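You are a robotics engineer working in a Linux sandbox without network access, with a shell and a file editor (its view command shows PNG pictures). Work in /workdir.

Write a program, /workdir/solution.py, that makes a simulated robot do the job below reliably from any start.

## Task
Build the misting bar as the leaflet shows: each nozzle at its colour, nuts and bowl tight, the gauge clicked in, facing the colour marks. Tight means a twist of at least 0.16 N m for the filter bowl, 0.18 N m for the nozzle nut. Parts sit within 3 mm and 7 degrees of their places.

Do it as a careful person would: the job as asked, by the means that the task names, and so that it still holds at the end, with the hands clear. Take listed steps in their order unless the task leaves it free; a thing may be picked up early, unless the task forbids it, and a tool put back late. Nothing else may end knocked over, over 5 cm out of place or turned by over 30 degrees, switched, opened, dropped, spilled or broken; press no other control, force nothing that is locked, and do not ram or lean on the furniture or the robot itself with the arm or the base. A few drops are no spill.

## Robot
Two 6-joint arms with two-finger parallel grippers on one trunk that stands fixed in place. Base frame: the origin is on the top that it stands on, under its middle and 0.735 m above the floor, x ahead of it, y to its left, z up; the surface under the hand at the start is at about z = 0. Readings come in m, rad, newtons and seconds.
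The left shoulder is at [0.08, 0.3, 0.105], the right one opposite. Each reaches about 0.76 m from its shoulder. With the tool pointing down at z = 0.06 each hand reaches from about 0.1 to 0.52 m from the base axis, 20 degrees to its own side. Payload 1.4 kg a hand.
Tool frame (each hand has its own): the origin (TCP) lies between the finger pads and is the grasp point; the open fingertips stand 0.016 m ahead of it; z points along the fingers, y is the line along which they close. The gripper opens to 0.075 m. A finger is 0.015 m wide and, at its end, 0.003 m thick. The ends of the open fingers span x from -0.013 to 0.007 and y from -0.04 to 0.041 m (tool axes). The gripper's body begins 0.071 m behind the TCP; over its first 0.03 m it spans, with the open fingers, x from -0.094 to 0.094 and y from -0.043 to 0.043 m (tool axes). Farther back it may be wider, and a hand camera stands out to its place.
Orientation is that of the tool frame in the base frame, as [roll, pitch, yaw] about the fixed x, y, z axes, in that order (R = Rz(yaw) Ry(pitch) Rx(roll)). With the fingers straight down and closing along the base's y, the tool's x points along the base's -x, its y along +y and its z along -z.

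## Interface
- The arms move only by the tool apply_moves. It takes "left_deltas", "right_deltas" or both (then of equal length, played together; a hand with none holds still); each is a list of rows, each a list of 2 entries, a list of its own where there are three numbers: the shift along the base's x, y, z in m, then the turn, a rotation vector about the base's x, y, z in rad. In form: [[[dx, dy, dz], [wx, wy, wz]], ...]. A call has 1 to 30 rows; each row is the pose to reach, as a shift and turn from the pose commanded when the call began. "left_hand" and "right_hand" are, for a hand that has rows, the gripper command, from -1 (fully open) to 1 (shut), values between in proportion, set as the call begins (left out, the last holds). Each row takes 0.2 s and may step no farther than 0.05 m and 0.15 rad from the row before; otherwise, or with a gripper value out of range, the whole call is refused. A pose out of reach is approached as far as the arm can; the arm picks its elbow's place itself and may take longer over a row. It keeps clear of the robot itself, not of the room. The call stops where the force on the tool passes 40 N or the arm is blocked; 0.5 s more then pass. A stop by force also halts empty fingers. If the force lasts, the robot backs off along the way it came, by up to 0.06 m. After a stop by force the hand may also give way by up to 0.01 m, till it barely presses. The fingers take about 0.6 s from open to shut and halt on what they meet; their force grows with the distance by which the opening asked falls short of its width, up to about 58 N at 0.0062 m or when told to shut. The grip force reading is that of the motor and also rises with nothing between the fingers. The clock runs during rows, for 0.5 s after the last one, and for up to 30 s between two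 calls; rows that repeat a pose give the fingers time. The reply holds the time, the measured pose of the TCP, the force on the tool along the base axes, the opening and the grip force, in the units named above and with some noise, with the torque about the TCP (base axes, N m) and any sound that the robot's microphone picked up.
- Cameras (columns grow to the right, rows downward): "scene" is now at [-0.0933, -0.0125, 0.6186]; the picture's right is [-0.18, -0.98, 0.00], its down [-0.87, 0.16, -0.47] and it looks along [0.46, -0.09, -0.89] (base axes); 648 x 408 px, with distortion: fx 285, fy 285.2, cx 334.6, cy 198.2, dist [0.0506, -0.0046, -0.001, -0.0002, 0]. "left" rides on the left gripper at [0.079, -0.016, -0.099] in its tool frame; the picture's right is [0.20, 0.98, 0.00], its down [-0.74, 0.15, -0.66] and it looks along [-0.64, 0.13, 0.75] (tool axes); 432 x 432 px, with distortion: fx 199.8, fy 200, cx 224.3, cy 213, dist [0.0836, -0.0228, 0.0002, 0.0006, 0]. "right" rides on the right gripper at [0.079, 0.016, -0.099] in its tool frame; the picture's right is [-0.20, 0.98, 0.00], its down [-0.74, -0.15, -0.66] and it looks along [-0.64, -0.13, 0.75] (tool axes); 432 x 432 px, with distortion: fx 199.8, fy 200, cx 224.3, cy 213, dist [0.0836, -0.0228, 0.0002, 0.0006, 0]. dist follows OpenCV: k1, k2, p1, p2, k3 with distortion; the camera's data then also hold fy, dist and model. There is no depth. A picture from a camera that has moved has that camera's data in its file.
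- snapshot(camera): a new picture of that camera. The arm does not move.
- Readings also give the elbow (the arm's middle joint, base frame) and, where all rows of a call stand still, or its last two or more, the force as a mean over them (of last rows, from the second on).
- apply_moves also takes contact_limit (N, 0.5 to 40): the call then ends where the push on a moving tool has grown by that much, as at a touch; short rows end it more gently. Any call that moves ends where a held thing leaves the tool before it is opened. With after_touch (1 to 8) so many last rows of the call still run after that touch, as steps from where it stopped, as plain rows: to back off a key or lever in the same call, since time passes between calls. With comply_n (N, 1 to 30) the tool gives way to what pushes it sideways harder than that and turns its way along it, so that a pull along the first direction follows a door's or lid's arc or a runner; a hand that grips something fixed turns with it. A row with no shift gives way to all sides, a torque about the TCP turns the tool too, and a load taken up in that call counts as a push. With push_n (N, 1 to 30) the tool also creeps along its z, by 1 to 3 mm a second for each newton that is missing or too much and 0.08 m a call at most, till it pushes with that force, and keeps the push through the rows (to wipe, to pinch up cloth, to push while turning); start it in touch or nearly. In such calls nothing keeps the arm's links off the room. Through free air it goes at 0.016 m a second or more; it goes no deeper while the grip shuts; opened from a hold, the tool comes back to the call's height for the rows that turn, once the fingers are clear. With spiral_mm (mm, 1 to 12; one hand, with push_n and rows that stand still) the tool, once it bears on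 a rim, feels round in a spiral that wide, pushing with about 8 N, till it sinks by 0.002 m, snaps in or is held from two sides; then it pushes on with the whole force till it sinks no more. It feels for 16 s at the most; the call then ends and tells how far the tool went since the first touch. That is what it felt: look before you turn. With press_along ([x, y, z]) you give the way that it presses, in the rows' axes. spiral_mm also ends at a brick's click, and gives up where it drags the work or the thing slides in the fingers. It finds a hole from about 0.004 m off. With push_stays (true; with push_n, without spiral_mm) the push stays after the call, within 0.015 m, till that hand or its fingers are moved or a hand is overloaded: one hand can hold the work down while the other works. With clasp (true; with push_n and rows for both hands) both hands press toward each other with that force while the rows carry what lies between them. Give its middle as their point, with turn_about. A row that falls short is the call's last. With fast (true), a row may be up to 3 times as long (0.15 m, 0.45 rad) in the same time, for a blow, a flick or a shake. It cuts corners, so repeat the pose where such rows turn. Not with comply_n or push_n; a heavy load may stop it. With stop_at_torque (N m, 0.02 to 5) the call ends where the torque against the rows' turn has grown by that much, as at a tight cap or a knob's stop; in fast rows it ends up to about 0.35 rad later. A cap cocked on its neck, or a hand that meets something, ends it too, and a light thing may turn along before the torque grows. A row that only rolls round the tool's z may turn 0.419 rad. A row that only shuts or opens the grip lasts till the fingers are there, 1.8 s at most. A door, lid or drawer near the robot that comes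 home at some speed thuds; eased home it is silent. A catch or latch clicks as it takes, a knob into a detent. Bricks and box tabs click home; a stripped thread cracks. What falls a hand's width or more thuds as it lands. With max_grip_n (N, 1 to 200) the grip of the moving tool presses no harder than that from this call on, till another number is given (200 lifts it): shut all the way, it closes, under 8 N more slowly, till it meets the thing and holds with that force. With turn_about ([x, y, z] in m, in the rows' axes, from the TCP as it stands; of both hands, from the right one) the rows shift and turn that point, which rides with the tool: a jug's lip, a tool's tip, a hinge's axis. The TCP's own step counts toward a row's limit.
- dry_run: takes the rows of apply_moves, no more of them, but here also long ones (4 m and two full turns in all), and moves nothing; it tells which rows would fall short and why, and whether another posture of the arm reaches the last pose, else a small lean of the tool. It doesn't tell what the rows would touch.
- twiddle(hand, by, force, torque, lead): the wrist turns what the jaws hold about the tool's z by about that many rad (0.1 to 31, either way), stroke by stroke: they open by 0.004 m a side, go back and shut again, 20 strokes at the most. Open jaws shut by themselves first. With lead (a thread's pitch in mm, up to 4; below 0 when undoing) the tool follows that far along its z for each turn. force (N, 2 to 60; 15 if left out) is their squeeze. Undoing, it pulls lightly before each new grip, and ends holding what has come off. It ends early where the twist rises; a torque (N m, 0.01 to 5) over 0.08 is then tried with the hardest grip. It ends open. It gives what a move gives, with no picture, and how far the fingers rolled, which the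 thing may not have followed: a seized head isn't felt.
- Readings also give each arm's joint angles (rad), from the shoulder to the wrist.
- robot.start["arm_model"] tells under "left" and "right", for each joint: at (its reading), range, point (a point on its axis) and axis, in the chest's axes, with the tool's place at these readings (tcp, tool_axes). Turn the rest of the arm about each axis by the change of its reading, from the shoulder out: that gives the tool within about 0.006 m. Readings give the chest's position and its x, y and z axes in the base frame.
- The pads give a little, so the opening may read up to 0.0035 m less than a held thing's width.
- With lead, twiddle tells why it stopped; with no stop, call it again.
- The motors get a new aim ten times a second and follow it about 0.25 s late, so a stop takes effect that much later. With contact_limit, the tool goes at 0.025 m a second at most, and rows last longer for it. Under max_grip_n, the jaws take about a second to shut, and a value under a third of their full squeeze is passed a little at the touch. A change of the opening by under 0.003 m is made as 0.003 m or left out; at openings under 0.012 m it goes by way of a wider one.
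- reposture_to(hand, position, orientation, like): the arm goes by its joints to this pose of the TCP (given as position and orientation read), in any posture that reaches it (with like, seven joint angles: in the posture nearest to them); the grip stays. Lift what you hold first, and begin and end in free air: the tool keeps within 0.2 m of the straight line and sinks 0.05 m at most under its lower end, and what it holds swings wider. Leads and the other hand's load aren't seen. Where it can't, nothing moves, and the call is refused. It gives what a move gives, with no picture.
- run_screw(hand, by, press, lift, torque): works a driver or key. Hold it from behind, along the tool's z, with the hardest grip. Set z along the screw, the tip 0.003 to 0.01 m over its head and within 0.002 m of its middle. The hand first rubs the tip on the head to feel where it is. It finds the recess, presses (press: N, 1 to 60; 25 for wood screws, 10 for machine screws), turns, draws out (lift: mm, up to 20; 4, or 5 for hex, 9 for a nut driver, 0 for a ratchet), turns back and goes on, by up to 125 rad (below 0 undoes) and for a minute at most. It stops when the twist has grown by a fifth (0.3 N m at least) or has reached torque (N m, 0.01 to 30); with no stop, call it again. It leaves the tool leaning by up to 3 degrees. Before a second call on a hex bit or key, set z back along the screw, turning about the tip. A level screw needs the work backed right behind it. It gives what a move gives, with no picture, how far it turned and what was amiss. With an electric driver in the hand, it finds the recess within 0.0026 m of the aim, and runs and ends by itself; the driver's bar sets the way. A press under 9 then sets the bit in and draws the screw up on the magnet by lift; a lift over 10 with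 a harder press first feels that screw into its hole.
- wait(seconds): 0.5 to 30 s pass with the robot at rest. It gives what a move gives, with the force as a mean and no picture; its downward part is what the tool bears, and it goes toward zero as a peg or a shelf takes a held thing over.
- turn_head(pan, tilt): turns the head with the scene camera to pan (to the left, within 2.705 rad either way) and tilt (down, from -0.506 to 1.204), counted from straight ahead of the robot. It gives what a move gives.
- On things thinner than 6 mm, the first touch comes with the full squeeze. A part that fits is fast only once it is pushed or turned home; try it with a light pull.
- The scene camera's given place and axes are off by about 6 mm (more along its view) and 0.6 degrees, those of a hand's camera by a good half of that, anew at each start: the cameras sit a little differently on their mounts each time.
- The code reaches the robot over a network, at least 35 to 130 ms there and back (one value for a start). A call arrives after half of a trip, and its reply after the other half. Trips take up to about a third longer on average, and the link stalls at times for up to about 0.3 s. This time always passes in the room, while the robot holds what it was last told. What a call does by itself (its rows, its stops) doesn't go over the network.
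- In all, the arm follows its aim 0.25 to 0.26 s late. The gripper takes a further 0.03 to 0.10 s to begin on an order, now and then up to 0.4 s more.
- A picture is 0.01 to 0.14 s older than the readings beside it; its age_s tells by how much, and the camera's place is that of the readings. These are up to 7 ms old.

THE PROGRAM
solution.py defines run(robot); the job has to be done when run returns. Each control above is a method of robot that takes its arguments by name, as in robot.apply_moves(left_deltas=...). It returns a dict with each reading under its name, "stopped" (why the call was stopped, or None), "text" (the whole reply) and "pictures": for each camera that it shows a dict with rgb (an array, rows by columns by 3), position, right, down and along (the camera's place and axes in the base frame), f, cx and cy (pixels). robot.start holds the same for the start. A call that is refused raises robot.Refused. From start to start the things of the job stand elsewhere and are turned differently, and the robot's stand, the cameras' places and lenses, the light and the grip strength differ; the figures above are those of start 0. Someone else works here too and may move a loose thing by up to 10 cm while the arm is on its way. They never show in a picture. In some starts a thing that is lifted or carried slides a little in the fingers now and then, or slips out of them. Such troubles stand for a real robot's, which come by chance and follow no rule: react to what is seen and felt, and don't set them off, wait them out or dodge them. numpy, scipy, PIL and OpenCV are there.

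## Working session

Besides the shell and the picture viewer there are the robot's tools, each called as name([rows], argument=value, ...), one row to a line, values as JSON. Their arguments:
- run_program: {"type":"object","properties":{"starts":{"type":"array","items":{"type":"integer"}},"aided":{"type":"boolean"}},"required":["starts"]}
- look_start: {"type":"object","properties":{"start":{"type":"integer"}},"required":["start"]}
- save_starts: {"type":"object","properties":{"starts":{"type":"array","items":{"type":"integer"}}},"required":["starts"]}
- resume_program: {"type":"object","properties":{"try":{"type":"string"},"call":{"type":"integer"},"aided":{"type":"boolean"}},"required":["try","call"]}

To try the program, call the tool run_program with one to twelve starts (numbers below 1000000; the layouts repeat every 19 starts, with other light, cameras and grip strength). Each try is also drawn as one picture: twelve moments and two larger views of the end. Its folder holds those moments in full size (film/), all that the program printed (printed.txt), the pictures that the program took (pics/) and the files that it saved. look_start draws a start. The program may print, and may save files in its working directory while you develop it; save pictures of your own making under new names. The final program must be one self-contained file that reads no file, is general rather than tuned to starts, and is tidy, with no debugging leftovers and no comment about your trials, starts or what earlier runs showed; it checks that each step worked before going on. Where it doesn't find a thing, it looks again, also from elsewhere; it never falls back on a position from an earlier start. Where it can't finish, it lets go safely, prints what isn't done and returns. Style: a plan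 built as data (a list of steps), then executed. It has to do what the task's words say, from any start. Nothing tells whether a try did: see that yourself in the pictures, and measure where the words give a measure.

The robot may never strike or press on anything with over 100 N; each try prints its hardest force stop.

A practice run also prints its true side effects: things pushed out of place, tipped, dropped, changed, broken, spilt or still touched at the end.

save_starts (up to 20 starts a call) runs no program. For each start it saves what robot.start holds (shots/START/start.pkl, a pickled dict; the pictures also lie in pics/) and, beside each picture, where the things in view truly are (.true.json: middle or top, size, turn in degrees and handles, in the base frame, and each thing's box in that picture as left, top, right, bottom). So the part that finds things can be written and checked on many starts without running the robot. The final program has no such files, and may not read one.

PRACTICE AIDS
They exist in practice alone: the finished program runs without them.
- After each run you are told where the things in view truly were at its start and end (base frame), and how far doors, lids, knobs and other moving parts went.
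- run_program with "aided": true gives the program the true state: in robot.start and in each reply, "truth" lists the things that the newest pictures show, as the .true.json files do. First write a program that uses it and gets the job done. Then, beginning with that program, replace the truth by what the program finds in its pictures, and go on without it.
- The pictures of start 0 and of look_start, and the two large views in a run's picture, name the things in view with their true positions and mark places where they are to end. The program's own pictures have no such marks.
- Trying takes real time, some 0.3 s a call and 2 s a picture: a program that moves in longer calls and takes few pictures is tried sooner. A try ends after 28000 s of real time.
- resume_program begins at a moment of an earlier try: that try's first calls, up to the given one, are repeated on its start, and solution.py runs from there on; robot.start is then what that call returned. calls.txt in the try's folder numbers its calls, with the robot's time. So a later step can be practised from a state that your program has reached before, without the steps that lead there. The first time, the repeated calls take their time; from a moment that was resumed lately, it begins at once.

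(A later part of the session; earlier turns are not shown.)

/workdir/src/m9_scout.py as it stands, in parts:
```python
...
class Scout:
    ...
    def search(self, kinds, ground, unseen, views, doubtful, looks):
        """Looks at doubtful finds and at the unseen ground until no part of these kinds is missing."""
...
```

```bash
cd /workdir; cat src/m8_bench.py src/m9_scout.py
```

```text
from m7_plan import *  # dev
from devtrace import *  # dev

# ---------------------------------------------------------------- what the cameras tell of the bench

KIT = {SCREEN: 1, BOWL: 1, STRAINER: 4, NUT: 4, GAUGE: 1, **{kind: 1 for kind in NOZZLES.values()}}


def wood_gains(rgb):
    """Channel gains that give the board's wood its usual colour, or None if too little of it shows."""
    pixels = rgb[::4, ::4].reshape(-1, 3) + 1.0
    red, blue = np.log(pixels[:, 0] / pixels[:, 1]), np.log(pixels[:, 1] / pixels[:, 2])
    wood = (red > 0.13) & (red < 0.36) & (blue > 0.2) & (blue < 0.6) & (pixels[:, 1] > 60)
    return COLOURS[MATERIAL["wood"]] / np.median(pixels[wood], 0) if wood.sum() > 300 else None


def find_bar(view):
    """The bar and the colours of its marks from the filter's end on, found by the row of marks; or None."""
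    size = np.array(view.image.shape[1::-1])
    patch = Patch(view, [], size / 2, size / 2 - 2, 1.0)
    spots = []
    for colour in MARKS:
        count, _, stats, centres = cv2.connectedComponentsWithStats(np.uint8(patch.density(colour) > 8))
        spots += [(colour, view.at_height(patch.uv[0, 0] + centres[i], 19.4 * MM))
                  for i in range(1, count) if stats[i, cv2.CC_STAT_AREA] > 12]
    best, best_quality = None, 0.3
    for (_, first), (_, last) in itertools.permutations(spots, 2):
        if abs(norm(first - last) + PORT_Y[-1] * MM) > 0.015:
            continue
        places = np.linspace(first, last, 4)
        row = [min(spots, key=lambda s: norm(s[1] - place)) for place in places]
        marks = tuple(colour for colour, _ in row)
        if len(set(marks)) == 4 and norm(np.array([p for _, p in row]) - places, axis=1).max() < 0.012:
            R = about(Z, np.arctan2(-(first - last)[0], (first - last)[1]))
            bar = Body(bar_model(marks), Pose(places.mean(0) - R @ np.array([-35.4, np.mean(PORT_Y), 19.4]) * MM, R))
            fit = fit_body(bar, [view], [Body(board_model(), bar.pose)], stiffness([0.01, 0.01, 1e-5, 1e-4, 1e-4, 0.1]))
            if fit.quality > best_quality:
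                best, best_quality = (bar, marks), fit.quality
    return best


def prior_about(point, origin, sigmas, R):
    """Information matrix for a pose at origin whose standard deviations hold at another point, along the axes R."""
    lever = np.eye(6)
    lever[:3, 3:] = np.cross(np.eye(3), point - origin).T
    return lever.T @ stiffness(sigmas, R) @ lever


class Bench:
    """The fixed things, the loose parts, and the looking that keeps them up to date."""

    def __init__(self, robot, arms):
        self.robot, self.arms = robot, arms
        self.gains = {camera: [] for camera in ("scene", *SIDE)}
        self.parts, self.fixtures, self.backdrop = [], [Body(stand_model(), Pose())], []
        self.bar = self.board = self.marks = self.landmark = self.finder = None
        self.phantoms, self.floor, self.looks = [], 0.075, 0
        self._terrain = None, None
        self.lenses = {arm: self.view(arm.hand, robot.start["pictures"][arm.hand]) for arm in arms}

    def view(self, camera, picture):
        gains = wood_gains(picture["rgb"])
        if gains is not None and len(self.gains[camera]) < 15:
            self.gains[camera].append(gains)
        return View(picture, np.median(self.gains[camera], 0) if self.gains[camera] else 1.0)

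    def lay_out(self, bar, marks):
        self.bar, self.marks, self.board = bar, marks, Body(board_model(), bar.pose)
        self.fixtures[1:] = [bar, self.board, Body(surroundings_model(), bar.pose)]
        self.backdrop = [Body(backdrop_model(), bar.pose)]
        self.move_bar(bar.pose)

    def move_bar(self, pose):
        """Sets the bar's pose, and with it the poses of the parts on it."""
        self.bar.pose = pose
        fitted = [part for part in self.parts if part.seat]
        for part in fitted:
            part.pose = pose @ part.seat
        pieces = self.board.model.pieces + self.bar.model.pieces_at(self.board.pose.inv @ pose)
        self.landmark = Body(Model(pieces), self.board.pose)
        self.finder = Finder(Terrain([self.board, self.bar] + fitted), self.board)

    def world(self, but=None):
        return self.fixtures + self.backdrop + [part for part in self.parts if part is not but]

    def terrain(self, but=None):
        bodies = [body for body in self.world(but) if body not in self.backdrop]
        key = [self.floor] + [(body, body.pose) for body in bodies]
        if key != self._terrain[0]:
            corner = self.board.pose(np.array([TABLE_X[1], TABLE_Y[1], 0]) * MM)
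            self._terrain = key, Terrain(bodies, [(corner, normal) for normal in self.board.pose.R.T[:2]], self.floor)
        return self._terrain[1]

    def overview(self):
        """A picture from the head."""
        view = self.view("scene", self.robot.snapshot(camera="scene")["pictures"]["scene"])
        view.robot = [Body(limb_model(arm.hand, arm.q, True), Pose()) for arm in self.arms]
        return view

    def look(self, arm):
        """A picture from a hand, with the camera's pose as the calibration has it."""
        view = self.view(arm.hand, self.robot.snapshot(camera=arm.hand)["pictures"][arm.hand])
        q = inverse(arm.hand, view.pose @ arm.rig.mount.inv)
        if abs(q - arm.q).max() < 0.02:
            arm.q = q
        self.looks += 1
        view.arm, view.links, view.number = arm, arm.links, self.looks
        view.robot = [Body(hand_model(arm.width), Pose())] + [
            Body(limb_model(each.hand, each.rig.true(each.q), each is not arm), Pose(each.rig.base)) for each in self.arms]
        self.seat(view)
        keep(view)  # dev
        return view

    @staticmethod
    def seat(view):
        view.pose, view.robot[0].pose = view.arm.rig.camera(view.links), view.arm.rig.tool(view.links)

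    def sight_fingers(self, view):
        arm, fingers = view.arm, view.robot[0]
        anchor = fingers.pose
        if not arm.finger_sightings:
            shift, middle = view.best_shift(fingers, [self.landmark], 10)
            fingers.pose = anchor.shifted((view.ray(middle + shift) - view.ray(middle)) * 0.125)
        fit = fit_body(fingers, [view], [self.landmark], stiffness([0.003] * 3 + [0.002] * 3), anchor=anchor)
        if fit.quality > 0.5:
            R = view.pose.R
            arm.finger_sightings[view.number] = view.pose.inv(fingers.pose.p), R.T @ fit.information[:3, :3] @ R

    def calibrate(self, arm, views, search=0, sigmas=(0.008,) * 3 + (0.05,) * 3):
        """Fits the arm's calibration to what its views show of the bar, the board and its own open fingers."""
        others = [b for b in self.world() if b not in (self.bar, self.board)]
        for view in views:
            self.seat(view)
            if self.floor:
                self.sight_fingers(view)
            fit = fit_camera(view, self.landmark, others, search, sigmas)
            arm.sightings.pop(view.number, None)
            if fit.quality > 0.4 and fit.count > 100:
                arm.sightings[view.number] = view.links, view.pose, fit.information
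            shot(view, [self.landmark], f"cal {fit.quality:.2f} {fit.count}")  # dev
        if arm.sightings:
            misses = arm.rig.solve(list(arm.sightings.values()), list(arm.finger_sightings.values()))
            log("cal", arm.hand, f"{fit.quality:.2f}", fit.count, misses[-1:].round(1), len(misses), (misses > 5).sum(), misses.round(1) if len(views) > 1 else "")  # dev
        for view in views:
            self.seat(view)

    def sight(self, body, view, hiding=()):
        """The bar or the board as this view has it, which takes out what is left of the arm's errors; or None."""
        world = [b for b in self.world() if b not in (body, self.bar)] + list(hiding)
        for doubt, reaches in ((1, (6, 4, 3, 2)), (2, (16, 12, 8, 6, 4, 3, 2))):
            seen = Body((self.bar if body is self.bar else self.landmark).model, body.pose)
            sigmas = (0.002 * doubt, 0.002 * doubt, 0.001, 0.003, 0.003, 0.005 * doubt**2)
            fit = fit_body(seen, [view], world, prior_about(view.arm.tool.p, body.pose.p, sigmas, np.eye(3)), reaches, gap=3.0)
            point = body.pose.inv(view.arm.tool.p)  # dev
            log("   sight %.2f" % fit.quality, fit.count, mm(seen.pose(point) - body.pose(point)), (rotvec(seen.pose.R @ body.pose.R.T) / DEG).round(2))  # dev
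            if fit.quality > 0.44:
                return seen
        return None

    def sharpness(self, arm, cameras, points):
        """How well each camera pose would show each point, from 0 to 1."""
        lens = self.lenses[arm]
        if not lens.robot:
            lens.robot, lens.pose = [Body(hand_model(arm.OPEN), arm.rig.mount.inv)], Pose()
            grid = np.stack(np.meshgrid(*(np.arange(0, n, 4) for n in lens.image.shape[1::-1])), -1)
            free = lens.cast(lens.robot, lens.ray(grid.reshape(-1, 2)))[1].reshape(grid.shape[:2]) < 0
            lens.margin = cv2.distanceTransform(np.pad(np.uint8(free), 1), cv2.DIST_L2, 3)[1:-1, 1:-1]
        columns = []
        for some in np.array_split(points, len(points) // 40 + 1):
            local = cameras.inv(some)
            cell = np.clip(lens.pixel(local) / 4, 0, np.array(lens.margin.shape[::-1]) - 1).astype(int)
            far = norm(local, axis=-1)
            steep = (cameras.p[:, None, 2] - some[:, 2]) / far
            columns.append(np.float32(np.clip((lens.margin[cell[..., 1], cell[..., 0]] - 2) / 5, 0, 1)
                                      * np.clip((0.42 - far) / 0.2, 0, 1) * np.clip((steep - 0.35) / 0.35, 0, 1)))
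        return np.hstack(columns)

    def sides(self, middle, views, world):
        """The views that show a point clearly, the nearest first."""
        def clear(view):
            ray = middle - view.pose.p
            return (ray @ view.pose.axis > 0.05 and norm(ray) < 0.45 and view.inside(view.pixel(middle), 15)
                    and view.cast(world + view.robot, unit(ray)[None])[0][0] > norm(ray) - 0.012)
        return sorted(filter(clear, views), key=lambda view: norm(middle - view.pose.p))

    def missing(self):
        held = [arm.part for arm in self.arms if arm.part]
        return [kind for kind, count in KIT.items() if sum(p.kind is kind for p in self.parts + held) < count]

    def gone(self, part, view, shown):
        """Whether the view, which has to show this share of the part's place, has it empty. Forgets the part if so."""
        world = self.world() + [arm.part for arm in self.arms if arm.part is not None and arm is view.arm]
        if part.fast or norm(part.middle - view.pose.p) > 0.28 or exposure(view, part, world) < shown:
            return False
        evidence = judge(part, [view], world)[1]
        log("   there %.2f" % evidence, part.kind.name) if shown < 0.8 else 0  # dev
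        if evidence < -0.3:
            self.parts.remove(part)
            shot(view, [part], f"gone {evidence:.2f}", part.middle)  # dev
            compare(f"GONE {evidence:.2f}", part)  # dev
        return evidence < -0.3

    def audit(self, view):
        """Forgets the parts that the view plainly shows to be gone, and looks in it for those that are missing."""
        for part in list(self.parts):
            self.gone(part, view, 0.8)
        if self.missing():
            self.discover([view])

    def discover(self, views, earlier=()):
        """Adds the parts of the kit that are not yet known and that these views show. Returns the doubtful finds."""
        leads = [(norm(middle - view.pose.p) + 0.2 * (self.finder.ground.under(middle) > 0.015), view, middle, kinds)
                 for view in views for middle, kinds in self.finder.blobs(self.missing(), view, self.world())]
        tried, doubtful = [], []
        for _, view, middle, kinds in sorted(leads, key=lambda lead: lead[0]):
            kinds = [kind for kind in kinds if kind in self.missing()]
            if not kinds or sum(norm(middle - place) < 0.02 for place in tried) > 1:
                continue
            sides = self.sides(middle, [*views, *earlier], self.world())
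            if view not in sides or any(part.model.distance(part.pose.inv(middle)[None])[0] < 0.004 for part in self.parts):
                continue
            tried.append(middle)
            part = self.finder.identify(kinds, middle, [view] + [v for v in sides if v is not view][:2], self.world())
            if part and all(norm(part.middle - other.middle) > 0.012 for other in self.parts + self.phantoms):
                (self.parts if part.sure >= 1 else doubtful).append(part)
                shot(view, [part], f"found {part.kind.name} {part.sure:.2f}", part.middle)  # dev
                compare(f"found {part.sure:.2f}", part)  # dev
        return sorted((part for part in doubtful if part.kind in self.missing()), key=lambda part: -part.sure)

    def spots(self, part, count):
        """Free places on the board for putting the part down, spread over the reach of both arms."""
        grid = self.board.pose(np.array(list(itertools.product(range(-160, 125, 20), range(-410, 395, 20), [9]))) * MM)
        disc = np.concatenate([r * about(Z, np.arange(20) * np.pi / 10)[:, :, 0] for r in np.linspace(0, 1, 7)])
        under = [self.terrain(part).under(grid[:, None] + disc * (part.model.girth + margin)) for margin in (0.008, 0.03)]
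        reach = np.array([norm((grid - shoulder(hand))[:, :2], axis=1) for hand in SIDE])
        free = (under[0].min(1) > 0.008) & (under[1].max(1) < 0.01) & (abs(reach.min(0) - 0.28) < 0.1)
        grid, reach = grid[free], reach[:, free]
        if not len(grid):
            return grid
        chosen = [reach.max(0).argmin(), (norm(grid - part.middle, axis=1) + abs(reach.min(0) - 0.27)).argmin()]
        while len(chosen) < count:
            chosen.append((norm(grid[:, None] - grid[chosen], axis=-1).min(1) - 0.15 * norm(grid - part.middle, axis=1)).argmax())
        return grid[chosen]

    def waystations(self, part):
        """Where the part may be put down on its way: first standing or in its holes, then lying."""
        kind, standing, lying = part.kind, [], []
        for (*mouth, bore), foot in zip(kind.sockets, self.finder.sockets(kind)):
            if all(norm((other.middle - foot)[:2]) > 0.02 for other in self.parts if other is not part):
                play = min((bore - kind.stem[1]) / 2, 2.2)
                hole = Hole(self.board, np.array(mouth) * MM, min(kind.stem[0], 11) * MM, play=play * MM)
                slack, cost = (0, 1.6) if play < 1.5 else (20 if kind.round else 10, 0.9)
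                standing += [Station(Pose(foot, about(Z, yaw * DEG)), slack=slack * DEG, tilt=50 * DEG, cost=cost, hole=hole)
                             for yaw in range(0, 1 if kind.round else 360, 15)]
        for (tip, slack), (rank, spot) in itertools.product(kind.parkings, enumerate(self.spots(part, 8))):
            for yaw in range(0, 360 if tip else 1, 30) if rank < 3 or not tip else ():
                R = about(Z, yaw * DEG) @ about(Y, tip * DEG)
                pose = self.finder.ground.settled(kind.model, Pose(spot - R @ kind.model.centre, R))
                (lying if tip else standing).append(Station(pose, slack=slack * DEG, cost=1.5 if tip else 0.8))
        return standing, lying
from m8_bench import *  # dev

# ---------------------------------------------------------------- moving about and looking for things

class Scout:
    """Takes the hands from place to place and to where their cameras show what is needed."""

    def __init__(self, robot):
        self.robot = robot
        self.arms = left, right = [Arm(robot, hand) for hand in SIDE]
        left.other, right.other = right, left
        self.bench, self.planner = Bench(robot, self.arms), Planner(self.arms)
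        self.lookouts = self.planner.lookouts
        S.bench = self.bench  # dev

    @staticmethod
    def load(arm):
        return arm.in_hand(arm.part.model.points[::2]) if arm.part else None

    def go(self, arm, goal, width=None):
        """Takes the arm to these joint angles by a clear way. Returns whether there was one."""
        if not arm.aim_known:
            arm.anchor()
        route = self.planner.route(arm, goal, max(width or 0, arm.width), self.bench.terrain(), self.load(arm))
        if route is not None:
            arm.follow(route, 0.9, width=width)
        return route is not None

    def retire(self, arm, postures=()):
        """Raises the arm out of the way, and most of all out of the way of these postures of the other arm."""
        apart = np.min([self.planner.apart(arm, HOMES, q) for q in [arm.other.q, *postures]], 0)
        room = self.planner.room(arm, HOMES, arm.width, self.bench.terrain(), self.load(arm), True)
        order = np.argsort(-np.minimum(apart, 0.1), kind="stable")
        for home in HOMES[order[room[order] > 0.007]]:
            if abs(arm.q - home).max() < 0.05 or self.go(arm, home):
                return
        raise Setback(f"the {arm.hand} arm cannot get out of the way")

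    def make_way(self, arm, postures, distance=0.08):
        """Sends the other arm aside if it is nearer than this to any of these postures of the arm."""
        if self.planner.apart(arm, postures, arm.other.q).min() < distance:
            self.retire(arm.other, postures)

    def travel(self, arm, goal, width=None):
        """Takes the arm to these joint angles, after sending the other arm aside if need be."""
        for distance in (0.08, np.inf):
            self.make_way(arm, np.linspace(arm.q, goal, 7), distance)
            if self.go(arm, goal, width):
                return
        raise Setback(f"no clear way for the {arm.hand} arm")

    def look_from_best(self, worths):
        """Takes a picture from the clear lookout that is worth most, less the way there; None if there is none."""
        offers, most = [], max(worth.max() for worth in worths.values())
        for arm, worth in worths.items():
            q = self.lookouts[arm]
            score = worth - 0.06 * most * abs(q - arm.q).max(1)
            order = np.argsort(-score)[:200]
            room = self.planner.room(arm, q[order], arm.OPEN, self.bench.terrain())
            offers += [(score[i], arm, q[i]) for i in order[(room > 0.016) & (worth[order] > 0)][:2]]
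        for _, arm, q in sorted(offers, key=lambda offer: -offer[0]):
            try:
                self.travel(arm, q, arm.OPEN)
                return self.bench.look(arm)
            except Setback as setback:
                print(setback)
        return None

    def look_at(self, point, unlike=(), arms=None):
        """A close picture of a point, from another side than these views."""
        worths = {}
        for arm in arms or self.arms:
            cameras = arm.rig.camera(self.lookouts[arm])
            worths[arm] = self.bench.sharpness(arm, cameras, point[None])[:, 0] * (1.3 - 2 * norm(cameras.p - point, axis=1))
            for view in unlike:
                worths[arm] *= np.clip(angle_between(cameras.p - point, view.pose.p - point) / (45 * DEG), 0.05, 1)
        return self.look_from_best(worths)

    def spot_bar(self):
        """The bar and its marks as the head sees them, after moving the arms and the head if need be."""
        found = find_bar(self.bench.overview())
        for pan, tilt in ((0, 1.1), (0.45, 1.0), (-0.3, 1.0), (0.2, 0.85)):
            if found:
                break
            for arm in self.arms:
                if self.bench.bar:
                    self.retire(arm)
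                else:
                    arm.anchor(HOMES[0])
            self.robot.turn_head(pan=pan, tilt=tilt)
            found = find_bar(self.bench.overview())
        if not found:
            raise Setback("the bar is not in sight", bar_moved=True)
        log("bar", mm(found[0].pose.p), rotvec(found[0].pose.R) / DEG, found[1])  # dev
        return found

    def follow_bar(self):
        """Finds the bar again on its board, first from the head and then from close by."""
        bench, views = self.bench, []
        for arm in self.arms:
            self.retire(arm)
        bench.move_bar(self.spot_bar()[0].pose)
        for _ in range(2):
            views += filter(None, [self.look_at(bench.bar.pose(np.array([-0.02, 0, 0.05])), views,
                                                [arm for arm in self.arms if not arm.part])])
        bar = Body(bench.bar.model, bench.bar.pose)
        fit = fit_body(bar, views, bench.world(), stiffness([0.01, 0.01, 1e-5, 1e-4, 1e-4, 0.1]), (14, 10, 6, 4, 3, 2))
        if fit.quality > 0.45:
            bench.move_bar(bar.pose)

    def ground(self):
        """Points all over the table where a part may lie, and how likely each is."""
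        grid = np.array(list(itertools.product(range(-400, 200, 30), range(-470, 510, 30), [15]))) * MM
        ground = self.bench.board.pose(grid)
        free = Terrain(self.bench.fixtures).under(ground) < 0.03
        return ground[free], np.where((grid[free, 0] > -0.26) & (abs(grid[free, 1]) < 0.48), 1.0, 0.15)

    def shown(self, view, ground):
        """How well the view shows each point of the ground."""
        rays = ground - view.pose.p
        open_ = view.cast(self.bench.world() + view.robot, unit(rays))[0] > norm(rays, axis=1) - 0.015
        return self.bench.sharpness(view.arm, view.pose[None], ground)[0] * open_

    def novelty(self, arm, views):
        """How unlike the postures of these views each lookout is."""
        novelty = np.ones(len(self.lookouts[arm]))
        for view in views:
            if view.arm is arm:
                off = (self.lookouts[arm] - view.links) / [0.6, 0.8, 0.8, 0.6, 0.5, 1.2]
                novelty *= 1 - 0.9 * np.exp(-(off**2).sum(1))
        return novelty

    def survey(self):
        """Calibrates each arm on the bar, then looks over the whole bench for the parts."""
        bench = self.bench
        bench.lay_out(*self.spot_bar())
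        for arm in self.arms:
            arm.sightings.clear()
        along_bar = bench.bar.pose(np.array(list(itertools.product((-35, 10), range(-190, 190, 30), [50]))) * MM)
        views, (ground, unseen) = [], self.ground()
        for arm in self.arms:
            q = self.lookouts[arm]
            cameras, height = arm.rig.camera(q), forward(arm.hand, q).p[:, 2]
            of_bar, of_ground = (bench.sharpness(arm, cameras, points) for points in (along_bar, ground))
            own = np.clip(0.6 + 4 * SIDE[arm.hand] * ground[:, 1], 0, 1)
            for _ in range(14):
                if len(arm.sightings) < 5:
                    worth = of_bar.mean(1) * (height > (0.125 if arm.sightings else 0.17)) * self.novelty(arm, views)
                else:
                    worth = of_ground @ np.float32(unseen * own) * self.novelty(arm, views)
                    if worth.max() < 4:
                        break
                view = self.look_from_best({arm: worth})
                if view:
                    views.append(view)
                    bench.calibrate(arm, [view], 32 if len(arm.sightings) < 3 else 12)
                    unseen *= 1 - self.shown(view, ground)
            bench.calibrate(arm, [view for view in views if view.arm is arm])
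            if len(arm.sightings) < 4:
                raise Setback(f"the {arm.hand} arm could not be calibrated")
            log("rig", arm.rig.x[:6] / DEG, mm(arm.rig.x[6:12]), arm.rig.x[12:15] / DEG, mm(arm.rig.x[15:18]))  # dev
        bench.fixtures[0].pose = Pose(np.mean([arm.rig.base for arm in self.arms], 0) * [0.7, 0.7, 0])
        self.search(KIT, ground, unseen, views, bench.discover(views), 10)
        bench.floor = 0.0

    def search(self, kinds, ground, unseen, views, doubtful, looks):
        """Looks at doubtful finds and at the unseen ground until no part of these kinds is missing."""
        bench, examined = self.bench, []
        sight = functools.lru_cache(None)(lambda arm: bench.sharpness(arm, arm.rig.camera(self.lookouts[arm]), ground))
        for _ in range(looks):
            wanted = [kind for kind in bench.missing() if kind in kinds]
            log("missing", [k.name for k in wanted], len(doubtful))  # dev
            if not wanted:
                return
            doubtful = [part for part in doubtful
                        if part.kind in wanted and sum(norm(part.middle - place) < 0.02 for place in examined) < 2]
            if doubtful:
                examined.append(doubtful.pop(0).middle)
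                view = self.look_at(examined[-1], bench.sides(examined[-1], views, bench.world())[:2])
            else:
                view = self.look_from_best({arm: sight(arm) @ np.float32(unseen) * self.novelty(arm, views)
                                            for arm in self.arms})
            if view:
                unseen = unseen * (1 - 0.9 * self.shown(view, ground))
                doubtful = bench.discover([view], views) + doubtful
                views = views[-20:] + [view]

    def search_again(self, kind, place=None):
        """Looks for a part that has gone missing, first around the place where it was last seen."""
        ground, unseen = self.ground()
        if place is not None:
            unseen = unseen * (0.1 + 1 / (1 + (norm((ground - place)[:, :2], axis=1) / 0.09) ** 4))
        self.search([kind], ground, unseen, [], [], 20)
```

```bash
cd /workdir; grep -n "gauge\|missing" runs/017_start51/log.txt | cut -c1-170 | head -30; echo; sed -n '/===== gauge/,$p' runs/017_start53/log.txt | grep -v "cal \|sight\|trim\|  sink" | cut -c1-185 | head -60
```

```text
47:[53 120s c39] missing ['gauge'] 0
48:[55 144s c40] missing ['gauge'] 0
49:[57 149s c40] missing ['gauge'] 0
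50:[59 152s c41] missing ['gauge'] 0
51:[62 161s c42] missing ['gauge'] 0
52:[64 164s c43] missing ['gauge'] 0
53:[66 170s c43] missing ['gauge'] 0
54:[68 174s c44] missing ['gauge'] 0
55:[70 179s c44] missing ['gauge'] 0
56:[72 183s c45] missing ['gauge'] 0
224:[225 495s c73] ===== gauge clicked in, facing the marks
225:[225 495s c73] missing ['gauge'] 0
226:[228 499s c74] missing ['gauge'] 0
227:[231 506s c75] missing ['gauge'] 0
228:[233 512s c75] missing ['gauge'] 0
229:[236 521s c76] missing ['gauge'] 0
230:[238 524s c76] missing ['gauge'] 0
231:[240 530s c76] missing ['gauge'] 0
232:[242 534s c77] missing ['gauge'] 0
233:[244 538s c77] missing ['gauge'] 0
234:[246 542s c78] missing ['gauge'] 0
235:[248 546s c78] missing ['gauge'] 0
236:[251 556s c79] missing ['gauge'] 0
237:[253 560s c80] missing ['gauge'] 0
238:[255 566s c80] missing ['gauge'] 0
239:[257 568s c80] missing ['gauge'] 0
240:[259 572s c81] missing ['gauge'] 0
241:[261 574s c81] missing ['gauge'] 0
242:[264 584s c81] missing ['gauge'] 0
243:[266 590s c82] found 0.71 gauge [540.4 502.4  19.6] tip 72 | err [20.4 -0.6  0.6] tilt 108 yaw 107.0 true [520. 503.  19.]

[194 452s c55] ===== gauge clicked in, facing the marks
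[194 452s c60] --- leg left tilt -60 style 2 (1, -25) total 4.2 [-0.22  0.51  1.59  0.83  1.08 -1.06] (array([233.7, 254. ,  17.7]), True)
[197 462s c61] recheck 0.93 gauge [492.4 337.3  17. ] tip 89 | err [  6.4 -15.7  -2. ] tilt 90 yaw -26.0 true [486. 353.  19.]
[199 464s c61] last 0.57 gauge [492.8 336.9  17.1] tip 90 | err [  6.8 -16.1  -1.9] tilt 90 yaw -26.0 true [486. 353.  19.]
[203 472s c61] pick at [-0.3  0.6  2. ] [-0.2  0.9 -0.1]
[204 473s c61] gripped 0.0407 0.042
[206 475s c61]    doubt hold 0.49 1.3
[206 475s c62] held 0.49 [-1.4  0.2 -0.3] [-0.5 -0.4  0.1] gauge [495.3 337.   47.3] tip 90 | err [  9.3 -18.   -2.7] tilt 90 yaw -17.0 true [486. 355.  50.]
[208 482s c63] held 0.72 [0.2 2.  0.3] [-1.5  0.7 -2.2] gauge [248.5 257.4  74.7] tip 14 | err [ -8.5   1.4 -16.3] tilt 105 yaw -64.0 true [257. 256.  91.]
[208 482s c63]   over [-1.1  1.2 -0. ] turn 2.2 lean 9 tool 56
[211 485s c63] held 0.73 [-0.4 -1.2  0.4] [1.  0.3 1.6] gauge [247.4 259.9  66.3] tip 9 | err [ -8.6   2.9 -15.7] tilt 101 yaw -67.0 true [256. 257.  82.]
[211 485s c63]   line up [ 2.5 -2.2] 3.8 tip 9.3
[217 497s c63] held 0.77 [-0.2  0.1 -0.1] [-0.2 -0.3 -0.1] gauge [249.5 257.3  65.5] tip 11 | err [ -9.5   2.3 -16.5] tilt 103 yaw -65.0 true [259. 255.  82.]
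[217 497s c63]   line up [-1.2  1.8] 3.1 tip 10.8
[217 497s c63]   tap 0
[221 502s c63]   sunk 12.0 [ -4.    4.3 -12. ] bearing -1.3 False
[222 502s c64] held 0.75 [ 0.2 -0.1  0. ] [0.1 0.3 0. ] gauge [246.4 261.9  51.3] tip 7 | err [-10.6   3.9 -14.7] tilt 97 yaw -71.0 true [257. 258.  66.]
[224 505s c64] --- leg left tilt 10 style 1 (0, 0) total 0.8 [ 0.29 -0.28  2.29  1.19  1.4  -1.78] goal
[226 509s c65] recheck -1.93 gauge [245.2 252.8  50.3] tip 4 | err [-11.8  -5.2 -15.7] tilt 97 yaw -71.0 true [257. 258.  66.]
[226 509s c65] !!! the gauge is not where it was
[226 509s c66] ===== gauge clicked in, facing the marks
[226 509s c66] missing ['gauge'] 0
[228 514s c67] found 0.85 gauge [208.1 215.7  27.4] tip 75 | err [-2.9  0.7 -4.6] tilt 101 yaw 97.0 true [211. 215.  32.]
[228 514s c67] found 0.85 gauge [213.7 214.8  25. ] tip 78 | err [ 2.7 -0.2 -7. ] tilt 101 yaw 97.0 true [211. 215.  32.]
[228 514s c69] missing ['gauge'] 2
[230 521s c71] missing ['gauge'] 1
[234 531s c72] found 0.89 gauge [208.8 237.1  25.6] tip 70 | err [-2.2 22.1 -6.4] tilt 101 yaw 97.0 true [211. 215.  32.]
[234 531s c74] found 0.95 gauge [340.7 344.8  26.3] tip 69 | err [ 83.7  86.8 -39.7] tilt 97 yaw -71.0 true [257. 258.  66.]
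[234 531s c74] missing ['gauge'] 2
[237 544s c75] missing ['gauge'] 1
[239 551s c77] missing ['gauge'] 0
[241 558s c79] missing ['gauge'] 0
[243 564s c79] missing ['gauge'] 0
[245 567s c79] missing ['gauge'] 0
[247 572s c82] missing ['gauge'] 0
[250 583s c83] missing ['gauge'] 0
[253 592s c83] missing ['gauge'] 0
[255 598s c84] missing ['gauge'] 0
[257 601s c86] missing ['gauge'] 0
[259 608s c86] missing ['gauge'] 0
[262 617s c88] missing ['gauge'] 0
[264 624s c88] missing ['gauge'] 0
[266 627s c89] missing ['gauge'] 0
[268 632s c89] missing ['gauge'] 0
[271 640s c90] found 1.32 gauge [211.1 212.7  24.6] tip 77 | err [ 0.1 -2.3 -7.4] tilt 101 yaw 97.0 true [211. 215.  32.]
[271 640s c90] missing [] 0
[271 640s c93] !!! there is no way to take the gauge
[271 640s c93] ===== gauge clicked in, facing the marks
[271 640s c93] missing ['gauge'] 0
[273 647s c94] found 0.96 gauge [208.8 236.7  25.3] tip 73 | err [-2.2 21.7 -6.7] tilt 101 yaw 97.0 true [211. 215.  32.]
[273 647s c95] found 0.97 gauge [208.9 236.7  25.3] tip 74 | err [-2.1 21.7 -6.7] tilt 101 yaw 97.0 true [211. 215.  32.]
[273 647s c95] found 0.86 gauge [350.4 320.5  26.4] tip 67 | err [ 93.4  62.5 -39.6] tilt 97 yaw -71.0 true [257. 258.  66.]
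[273 647s c95] missing ['gauge'] 3
[275 653s c97] found 1.22 gauge [208.4 237.   26. ] tip 66 | err [-2.6 22.  -6. ] tilt 101 yaw 97.0 true [211. 215.  32.]
[275 653s c97] missing [] 2
[275 653s c101] !!! there is no way to take the gauge
[275 653s c101] ===== gauge clicked in, facing the marks
[275 653s c101] missing ['gauge'] 0
[277 663s c103] found 0.79 gauge [317.5 313.5  41.5] tip 0 | err [ 60.5  55.5 -24.5] tilt 97 yaw -71.0 true [257. 258.  66.]
[277 663s c103] found 0.92 gauge [339.1 340.   25.5] tip 76 | err [ 82.1  82.  -40.5] tilt 97 yaw -71.0 true [257. 258.  66.]
```

```bash
cd /workdir; ls runs/017_start53/tiles | grep -n -i "gauge\|held\|recheck\|last" | tail -42 | awk -F: '{printf "%s:%s  ", $1,$2}'; echo; grep -n "gauge" runs/017_start53/log.txt | head -5 | cut -c1-170; cat src/m5_find.py
```

```text
69:0068_0062_recheck.jpg  70:0069_0064_last.jpg  71:0070_0071_held.jpg  72:0071_0073_held.jpg  74:0073_0076_held.jpg  76:0075_0082_held.jpg  78:0077_0085_held.jpg  80:0079_0091_held.jpg  84:0083_0096_recheck.jpg  85:0084_0098_last.jpg  86:0085_0105_held.jpg  87:0086_0107_held.jpg  89:0088_0110_held.jpg  91:0090_0113_held.jpg  93:0092_0116_held.jpg  97:0096_0121_recheck.jpg  98:0097_0123_last.jpg  99:0098_0129_held.jpg  100:0099_0131_held.jpg  102:0101_0134_held.jpg  104:0103_0137_held.jpg  106:0105_0141_held.jpg  108:0107_0145_held.jpg  110:0109_0153_held.jpg  115:0114_0197_recheck.jpg  116:0115_0199_last.jpg  117:0116_0206_held.jpg  118:0117_0208_held.jpg  120:0119_0211_held.jpg  122:0121_0217_held.jpg  124:0123_0222_held.jpg  128:0127_0226_recheck.jpg  149:0148_0370_recheck.jpg  
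46:[59 139s c37] found 1.06 gauge [491.6 337.7  17.2] tip 90 | err [  5.6 -15.3  -1.8] tilt 90 yaw -26.0 true [486. 353.  19.]
188:[194 452s c55] ===== gauge clicked in, facing the marks
191:[197 462s c61] recheck 0.93 gauge [492.4 337.3  17. ] tip 89 | err [  6.4 -15.7  -2. ] tilt 90 yaw -26.0 true [486. 353.  19.]
192:[199 464s c61] last 0.57 gauge [492.8 336.9  17.1] tip 90 | err [  6.8 -16.1  -1.9] tilt 90 yaw -26.0 true [486. 353.  19.]
200:[206 475s c62] held 0.49 [-1.4  0.2 -0.3] [-0.5 -0.4  0.1] gauge [495.3 337.   47.3] tip 90 | err [  9.3 -18.   -2.7] tilt 90 yaw -17.0 true [486. 355.  50.]
from m4_rig import *  # dev
from devtrace import *  # dev

# ---------------------------------------------------------------- the lie of the land

class Terrain:
    """Height map of some bodies, for resting parts on them and for keeping the hands clear of them."""

    CELL, CORNER, SHAPE = 2 * MM, np.array([-0.25, -0.95]), (520, 950)
    MARGINS = np.array([0, 2, 4, 8, 12, 18, 24, 32]) * MM

    def __init__(self, bodies, walls=(), floor=0.0):
        self.walls = walls
        self.height = np.full(self.SHAPE, floor, np.float32)
        for body in bodies:
            cells, tops = self._patch(body)
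            self.height[cells] = np.maximum(self.height[cells], tops)
        self.core = cv2.erode(self.height, np.ones((3, 3), np.uint8))
        self._grown = None

    def _cell(self, points):
        return np.clip(np.rint((points[..., :2] - self.CORNER) / self.CELL).astype(int), 0, np.array(self.SHAPE) - 1)

    def _patch(self, body):
        points = body.pose(body.model.points)
        known = body.footprint
        if known is None or known[0].shape != points.shape or abs(known[0] - points).max() > 0.5 * MM:
            low, high = self._cell(points.min(0)), self._cell(points.max(0)) + 1
            grid = np.stack(np.meshgrid(*map(np.arange, low, high), indexing="ij"), -1)
            ground = np.c_[grid.reshape(-1, 2) * self.CELL + self.CORNER, np.zeros(grid.size // 2)]
            sky = points.mean(0) + 100 * Z
            rays = unit(ground - sky)
            depth = body.model.cast(body.pose.inv(sky), rays @ body.pose.R)[0]
            tops = np.maximum(sky[2] + np.minimum(depth, 200) * rays[:, 2], 0).reshape(grid.shape[:2])
            body.footprint = points, tuple(map(slice, low, high)), tops
        return body.footprint[1:]

    def under(self, points):
        cell = self._cell(points)
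        return self.core[cell[..., 0], cell[..., 1]]

    def settled(self, model, pose):
        """The pose raised or lowered until the model touches the ground."""
        points = pose(model.points)
        return pose.shifted(Z * (self.under(points) - points[:, 2]).max())

    def clearance(self, points):
        """How far each point is from the nearest thing, up to the widest margin; negative inside it."""
        if self._grown is None:
            sizes = 2 * np.rint(self.MARGINS / self.CELL).astype(int) + 1
            self._grown = np.stack([cv2.dilate(self.height, cv2.getStructuringElement(cv2.MORPH_ELLIPSE, (n, n)))
                                    for n in map(int, sizes)], -1)
        cell = self._cell(points)
        above = points[..., 2:].astype(np.float32) - self._grown[cell[..., 0], cell[..., 1]]
        return np.minimum(above, self.MARGINS.astype(np.float32)).max(-1)


# ---------------------------------------------------------------- finding parts by their colours and shapes

# Log brightness, log red/green and log blue/green of each material, then their spreads.
LOOKS = {
    "wood": (4.95, 0.175, -0.27, 0.27, 0.04, 0.05), "table": (4.95, -0.14, -0.07, 0.3, 0.05, 0.04),
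    "stain": (4.8, -0.05, -0.16, 0.25, 0.07, 0.07), "rack": (4.55, 0.235, -0.28, 0.4, 0.05, 0.07),
    "hole": (3.8, 0.2, -0.22, 0.45, 0.09, 0.1), "plate": (4.75, 0, 0, 0.4, 0.05, 0.05),
    "pipe": (5.05, 0, 0, 0.3, 0.04, 0.04), "bore": (4.3, 0, 0, 0.45, 0.06, 0.06),
    "black": (3.9, 0.02, 0, 0.38, 0.07, 0.07), "pit": (3.4, 0.04, -0.03, 0.5, 0.13, 0.13),
    "red": (4.5, 0.88, -0.07, 0.3, 0.22, 0.1), "yellow": (4.75, 0.18, -1.1, 0.25, 0.07, 0.27),
    "green": (4.5, -0.62, -0.48, 0.3, 0.16, 0.13), "blue": (4.65, -0.45, 0.53, 0.3, 0.13, 0.12),
    "orange": (4.75, 0.56, -0.57, 0.3, 0.1, 0.16), "seal": (4.35, 0.65, -0.18, 0.3, 0.17, 0.09),
    "white": (5.3, 0.025, -0.04, 0.24, 0.035, 0.045), "gauze": (4.5, 0.05, -0.06, 0.32, 0.05, 0.06),
    "mesh": (5.0, 0.015, -0.025, 0.33, 0.04, 0.055), "band": (5.0, 0.035, -0.075, 0.3, 0.04, 0.05),
    "glass": (4.95, -0.06, 0.02, 0.25, 0.045, 0.055), "brass": (4.25, 0.33, -0.95, 0.35, 0.1, 0.27),
}
STRAY = np.float32(1.0)


class Patch:
    """A sampled part of a picture, with the evidence that each material gives against what is known to be there."""

    def __init__(self, view, world, centre, half, stride):
        self.view, self.stride = view, stride
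        steps = [c + stride * np.arange(-int(h / stride), int(h / stride) + 1) for c, h in zip(centre, half)]
        self.uv = np.stack(np.meshgrid(*steps), -1)
        self.shape = self.uv.shape[:2]
        self.rays = view.ray(self.uv.reshape(-1, 2))
        colour = np.log(sum(view.sample(self.uv + stride * np.array(e)) for e in
                            itertools.product((-0.25, 0.25), repeat=2)) / 4 + 12)
        self.features = np.stack([colour.mean(-1), colour[..., 0] - colour[..., 1], colour[..., 2] - colour[..., 1]], -1)
        depth, _, _, material, _ = view.cast(world + view.robot, self.rays)
        self.depth, material = depth.reshape(self.shape), material.reshape(self.shape)
        blur = np.ones((2 * int(np.ceil(2.5 / stride)) + 1,) * 2, np.uint8)
        self._density = {}
        self.known = np.zeros(self.shape, np.float32)
        self.seen = view.inside(self.uv, 0)
        for m in np.unique(material):
            name, near = list(PALETTE)[m], cv2.dilate((material == m).astype(np.uint8), blur) > 0
            if name in ("unknown", "finger"):
                self.seen &= ~near
            else:
                for look in {"table": ("table", "stain"), "rack": ("rack", "wood")}.get(name, (name,)):
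                    self.known = np.maximum(self.known, near * self.density(look))

    def density(self, name):
        if name not in self._density:
            mean, spread = np.float32(LOOKS[name][:3]), np.float32(LOOKS[name][3:])
            off = (((self.features - mean) / spread) ** 2).sum(-1)
            self._density[name] = (1 + off / 8) ** -5.5 / spread.prod()
        return self._density[name]

    def evidence(self, m):
        """From -1, where the picture shows what was known already, to 1, where it shows this material instead."""
        ratio = (self.density(list(PALETTE)[m]) + STRAY) / (self.known + STRAY)
        return np.clip(np.log(ratio) / 2.5, -1, 1) * self.seen

    def paint(self, model, pose):
        """The model's material at each sample where it would show, else -1."""
        depth, piece, _ = model.cast(pose.inv(self.view.pose.p), self.rays @ pose.R)
        shows = depth.reshape(self.shape) < self.depth + 3 * MM
        return np.where(shows, model.material[piece].reshape(self.shape), -1)

    def match(self, model, pose):
        """Best summed evidence for the model near this pose, and the pose shifted there."""
        paint = self.paint(model, pose)
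        rows, columns = np.nonzero(paint >= 0)
        if len(rows) < 4:
            return -np.inf, pose
        cut = paint[rows.min():rows.max() + 1, columns.min():columns.max() + 1]
        total = sum(cv2.matchTemplate(self.evidence(m), np.float32(cut == m), cv2.TM_CCORR) for m in np.unique(cut[cut >= 0]))
        row, column = np.unravel_index(total.argmax(), total.shape)
        middle = pose(model.centre)
        uv = self.view.pixel(middle) + self.stride * np.array([column - columns.min(), row - rows.min()])
        return total.max(), pose.shifted(self.view.at_height(uv, middle[2]) - middle)

    def verdict(self, model, pose):
        """Summed evidence, the samples that show the model, and the share of its surroundings that look as expected."""
        paint = self.paint(model, pose)
        shows = (paint >= 0) & self.seen
        total = sum(self.evidence(m)[paint == m].sum() for m in np.unique(paint[shows]))
        grown = [cv2.dilate(np.uint8(paint >= 0), np.ones((n, n), np.uint8)) > 0 for n in (5, 11)]
        around = grown[1] & ~grown[0] & self.seen
        return total, shows.sum(), (self.known[around] > 3 * STRAY).mean() if around.any() else 1.0


@dataclass(eq=False)
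class Part(Body):
    """A part of the kit. seat: its pose in the bar's frame once it is fitted. perch: a pose in which it is propped.
    fast: whether it is screwed tight or clicked in."""
    kind: Kind = None
    sure: float = 0.0
    seat: Pose = None
    perch: Pose = None
    fast: bool = False

    @property
    def middle(self):
        return self.pose(self.model.centre)

    @property
    def tip(self):
        return angle_between(self.pose.axis, Z)


def patch_around(view, world, middle, radius, samples=15):
    half = radius * view.focal[0] / max((middle - view.pose.p) @ view.pose.R[:, 2], 0.05)
    return Patch(view, world, view.pixel(middle), (half, half), max(half / samples, 1.0))


def exposure(view, part, world):
    """Share of the part that the view shows unhidden, leaving out a stem that may stand in a hole."""
    points = part.model.points[::5]
    points = part.pose(points[points[:, 2] >= part.kind.stem[0] * MM - 1e-6] if part.tip < 25 * DEG else points)
    ahead = (points - view.pose.p) @ view.pose.R[:, 2] > 0.04
    depth = view.cast([b for b in world if b is not part] + view.robot, unit(points - view.pose.p))[0]
    return (ahead & view.inside(view.pixel(points), 4) & (depth > norm(points - view.pose.p, axis=1) - 6 * MM)).mean()


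def judge(part, views, world):
    """Evidence for the part in square millimetres, its mean per sample, and how ordinary its surroundings look."""
    others = [b for b in world if b is not part]
    area = total = count = 0
    ordinary = []
    for view in views:
        patch = patch_around(view, others, part.middle, 1.5 * part.model.girth)
        evidence, shown, around = patch.verdict(part.model, part.pose)
        area += evidence * (patch.stride * norm(part.middle - view.pose.p) / view.focal[0] / MM) ** 2
        total, count = total + evidence, count + shown
        ordinary.append(around)
    return area / len(views), total / max(count, 8), np.mean(ordinary)


def presence(part, fit, views, world):
    """How well edges and colours together bear out a part where one is expected; about 0.4 divides yes from no."""
    return fit.quality + 0.5 * judge(part, views, world)[1]


class Finder:
    """Tells which loose part lies at a place and how, given the ground that it may rest on."""

    def __init__(self, ground, board):
        self.ground, self.board = ground, board

    def sockets(self, kind):
        """Where the foot of such a part is when it stands in one of its holes on the board."""
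        return self.board.pose((np.reshape(kind.sockets, (-1, 4))[:, :3] - kind.stem[0] * Z) * MM)

    def rest_of(self, part):
        """The nearest pose in which the part could be at rest, and how firmly to believe in it."""
        pose = part.pose
        if part.perch:
            return part.perch, (0.002, 0.002, 0.002, 0.06, 0.06, 0.5)
        upright = pose.turned(turn_onto(pose.axis, Z), part.middle)
        for place, (*_, bore) in zip(self.sockets(part.kind), part.kind.sockets):
            loose = bore - part.kind.stem[1] > 3
            if part.tip < (24 if loose else 12) * DEG and min(norm((place - p)[:2]) for p in (upright.p, pose.p)) < 6 * MM:
                lean = 0.06 if part.kind.round or not loose else 0.2
                return Pose(place, upright.R), (0.002, 0.002, 0.0015, lean, lean, 0.5)
        if part.tip < 5 * DEG:
            return self.ground.settled(part.model, upright), (0.004, 0.004, 0.0015, 0.03, 0.03, 0.5)
        lying = min((about(Y, tip * DEG)[2] for tip in part.kind.rests), key=lambda up: abs(up[2] - pose.axis[2])
                    - (not part.kind.round) * up @ pose.R[2])
        if part.kind.round:
            lying = np.r_[unit(pose.R[2, :2]) * abs(lying[0]), lying[2]]
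        if angle_between(lying, pose.R[2]) < 12 * DEG:
            pose = pose.turned(turn_onto(pose.R @ lying, Z), part.middle)
            return self.ground.settled(part.model, pose), (0.004, 0.004, 0.0018, 0.05, 0.05, 0.3)
        return self.ground.settled(part.model, pose), (0.004, 0.004, 0.002, 0.12, 0.12, 0.3)

    def refine(self, part, views, world, reaches=((6, 4), (3, 2), (2,))):
        for reach in reaches:
            anchor, sigmas = self.rest_of(part)
            fit = fit_body(part, views, world, stiffness(sigmas), reach, anchor)
        return fit

    def guesses(self, kind, patch, middle):
        """For each way of resting, the best matching poses of this kind around a point seen in the patch."""
        view, centre = patch.view, kind.model.centre

        def match(R, socket):
            if socket is not None:
                return patch.match(kind.model, Pose(socket, R))
            place = middle
            for _ in range(2):
                pose = self.ground.settled(kind.model, Pose(place - R @ centre, R))
                place = view.at_height(view.pixel(middle), pose(centre)[2])
            return patch.match(kind.model, pose.shifted(place - pose(centre)))

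        rests = [(about(Y, tip * DEG), None) for tip in kind.rests] + [(about(X, 68 * DEG), None)] * (not kind.round)
        for socket in self.sockets(kind):
            if norm(view.at_height(view.pixel(middle), socket[2] + centre[2]) - socket - centre) < 0.02:
                rests.append((np.eye(3), socket))
        for rest, socket in rests:
            if kind.round and abs(rest[2, 2]) > 0.99:
                yield match(rest, socket)
                continue
            step = 30 * DEG
            best = max((match(about(Z, yaw) @ rest, socket) for yaw in np.arange(12) * step), key=lambda m: m[0])
            for step in (step / 2, step / 4):
                best = max([best] + [match(about(Z, yaw) @ best[1].R, socket) for yaw in (-step, step)], key=lambda m: m[0])
            yield best

    def follow_up(self, part, view, world, reach=0.012):
        """Finds a known part again near where it was. Returns how sure that is."""
        score, pose = patch_around(view, world, part.middle, part.model.girth + reach, 40).match(part.model, part.pose)
        if score > 3 and not part.perch:
            part.pose = pose
        self.appraise(part, [view], world)
        return part.sure

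    def appraise(self, part, views, world):
        """Fits the part to the views that show it. Returns its worth, and sets how sure it is."""
        usable = [view for view in views if exposure(view, part, world) > 0.65]
        part.sure = 0.0
        if not usable:
            return 0.0
        fit = self.refine(part, usable, world)
        area, mean, ordinary = judge(part, usable, world)
        part.sure = min(fit.quality / (0.42 if len(usable) > 1 else 0.52), mean / 0.35, ordinary / 0.55)
        log("   app", part.kind.name, mm(part.middle), round(part.tip / DEG), len(usable), np.round([area, mean, ordinary, fit.quality], 2)) if S.verbose else 0  # dev
        return max(area, 0) * fit.quality

    def identify(self, kinds, middle, views, world, reach=0.008):
        """The part of one of these kinds that best explains the views near a point, or None."""
        patch = patch_around(views[0], world, middle, 1.5 * max(k.model.girth for k in kinds) + reach, 24)
        guesses = sorted(((score, kind, pose) for kind in kinds for score, pose in self.guesses(kind, patch, middle)),
                         key=lambda g: -g[0])
        parts = [Part(kind.model, pose, kind=kind) for score, kind, pose in guesses[:6] if score > max(0.55 * guesses[0][0], 3)]
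        worths = [self.appraise(part, views, world) * (part.sure > 0.7) for part in parts]
        return parts[np.argmax(worths)] if any(worths) else None

    def blobs(self, kinds, view, world):
        """Places where the view shows something new in the colours of these kinds, with the kinds that may be there."""
        size = np.array(view.image.shape[1::-1])
        patch = Patch(view, world, size / 2, size / 2 - 2, 2.0)
        place = view.pose.p + patch.rays.reshape(*patch.shape, 3) * patch.depth[..., None]
        within = (patch.depth < 0.8) & (place[..., 0] > -0.12) & (place[..., 0] < 0.7) & (abs(place[..., 1]) < 0.8)
        groups = {}
        for kind in kinds:
            groups.setdefault(kind.shade, []).append(kind)
        found = []
        for shade, group in groups.items():
            new = np.uint8(within & (np.max([patch.evidence(MATERIAL[name]) for name in shade], 0) > 0.6))
            count, labels, stats, centres = cv2.connectedComponentsWithStats(
                cv2.morphologyEx(new, cv2.MORPH_OPEN, np.ones((2, 2), np.uint8)))
            for i in range(1, count):
                uv = patch.uv[0, 0] + patch.stride * (centres[i] - 0.5)
                depth = np.median(patch.depth[labels == i])
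                area = stats[i, cv2.CC_STAT_AREA] * (patch.stride * depth / view.focal[0] / MM) ** 2
                if 50 < area < 9000:
                    found.append((area, view.pose.p + view.ray(uv) * (depth - 15 * MM), group))
        return [f[1:] for f in sorted(found, key=lambda f: -f[0])]
```

```bash
cd /workdir; cat > dev/tt.py <<'E'
# contact sheet of tiles by log line call number range: tt.py RUN first_call last_call [pattern] [cols]
import sys,glob,cv2,numpy as np,re
a=sys.argv[1:]+[None]*5
T=[]
for spec in a[0].split(','):
    r,lo,hi=spec.split(':')
    for f in sorted(glob.glob(f'/workdir/runs/*{r}/tiles/*.jpg')):
        n=f.split('/')[-1].split('_')
        if int(lo)<=int(n[1])<=int(hi) and re.search(a[1] or '',n[2]): T.append(cv2.resize(cv2.imread(f),(256,256)))
c=int(a[2] or 5); print(len(T)); T=T[:25]; T+=[T[0]*0]*(-len(T)%c)
cv2.imwrite('/workdir/pics/v.png',np.vstack([np.hstack(T[i:i+c]) for i in range(0,len(T),c)]))
E
python dev/tt.py 017_start53:59:59,017_start53:197:208,017_start53:271:275,017_start51:266:266 "found|recheck|last|held"; grep -c found runs/017_start51/log.txt; cat dev/vw.py dev/ck.py
```

```text
25
17
# saved views of a run
import os; os.environ['OMP_NUM_THREADS']='1'
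import sys,glob,time,types; sys.path.insert(0,'/workdir/src')
from mb_job import *
KINDS={k.name:k for k in KIT}; BAR,BOARD,SUR,BACK,STAND=bar_model(),board_model(),surroundings_model(),backdrop_model(),stand_model()
def getview(run,call):
    v=pickle.load(open(glob.glob(f'/workdir/runs/{run}/views/{call:04d}.pkl')[0],'rb')); v.image=v.raw.astype(np.float32)*np.float32(v.gains); v.call=call; v.run=run
    v.barb,v.boardb=Body(BAR,v.bar),Body(BOARD,v.board); v.fix=[v.barb,v.boardb,Body(SUR,v.board),Body(BACK,v.board),Body(STAND,Pose())]
    v.parts=[Part(KINDS[n].model,p,kind=KINDS[n],seat=s) for n,p,s in v.state]; v.tool=v.robot[0].pose
    v.true=Pose(np.r_[RED[int(run.split('start')[-1].split('_')[0])%19],0]*1e-3)@v.board.inv
    return v
def calls(run): return [int(f[-8:-4]) for f in sorted(glob.glob(f'/workdir/runs/{run}/views/*.pkl'))]
def truth(v,name): return [t for t in v.truth.values() if NAME.get(t['name'],t['name'].replace('mist ',''))==name]
def sheet(T,c=6,out='v'):
    T=T+[T[0]*0]*(-len(T)%c); cv2.imwrite(f'/workdir/pics/{out}.png',np.vstack([np.hstack(T[i:i+c]) for i in range(0,len(T),c)])[:,:,::-1])
def tile(v,bodies,label,centre=None,radius=.04,size=256):
    crop=(216,216,216) if centre is None else (*v.pixel(centre),min(radius*v.focal[0]/max((centre-v.pose.p)@v.pose.axis,.05),216))
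    im=draw(v,[(v.pixel(b.pose(v.outline(b,list(bodies),3.).points)),c) for b,c in zip(bodies,[(255,0,255)]+[(0,255,255)]*20)],crop,size)[::-1,::-1].copy()
    for col,w in (((0,0,0),3),((255,255,0),1)): cv2.putText(im,label,(3,13),0,.42,col,w,cv2.LINE_AA)
    return im
# load a checkpoint offline
import os; os.environ['OMP_NUM_THREADS']='1'
import sys,glob,time,types; sys.path.insert(0,'/workdir/src')
from mb_job import *
def load(run,call=None):
    F=sorted(glob.glob(f'/workdir/runs/{run}/ckpt/*.pkl')); f=F[-1] if call is None else [x for x in F if int(x[-8:-4])<=call][-1]
    S.robot=None; j=restore(f); j.arms[0].other,j.arms[1].other=j.arms[::-1]; j.bench.fixtures[0].pose=Pose(np.mean([a.rig.base for a in j.arms],0)*[.7,.7,0]); return j
```

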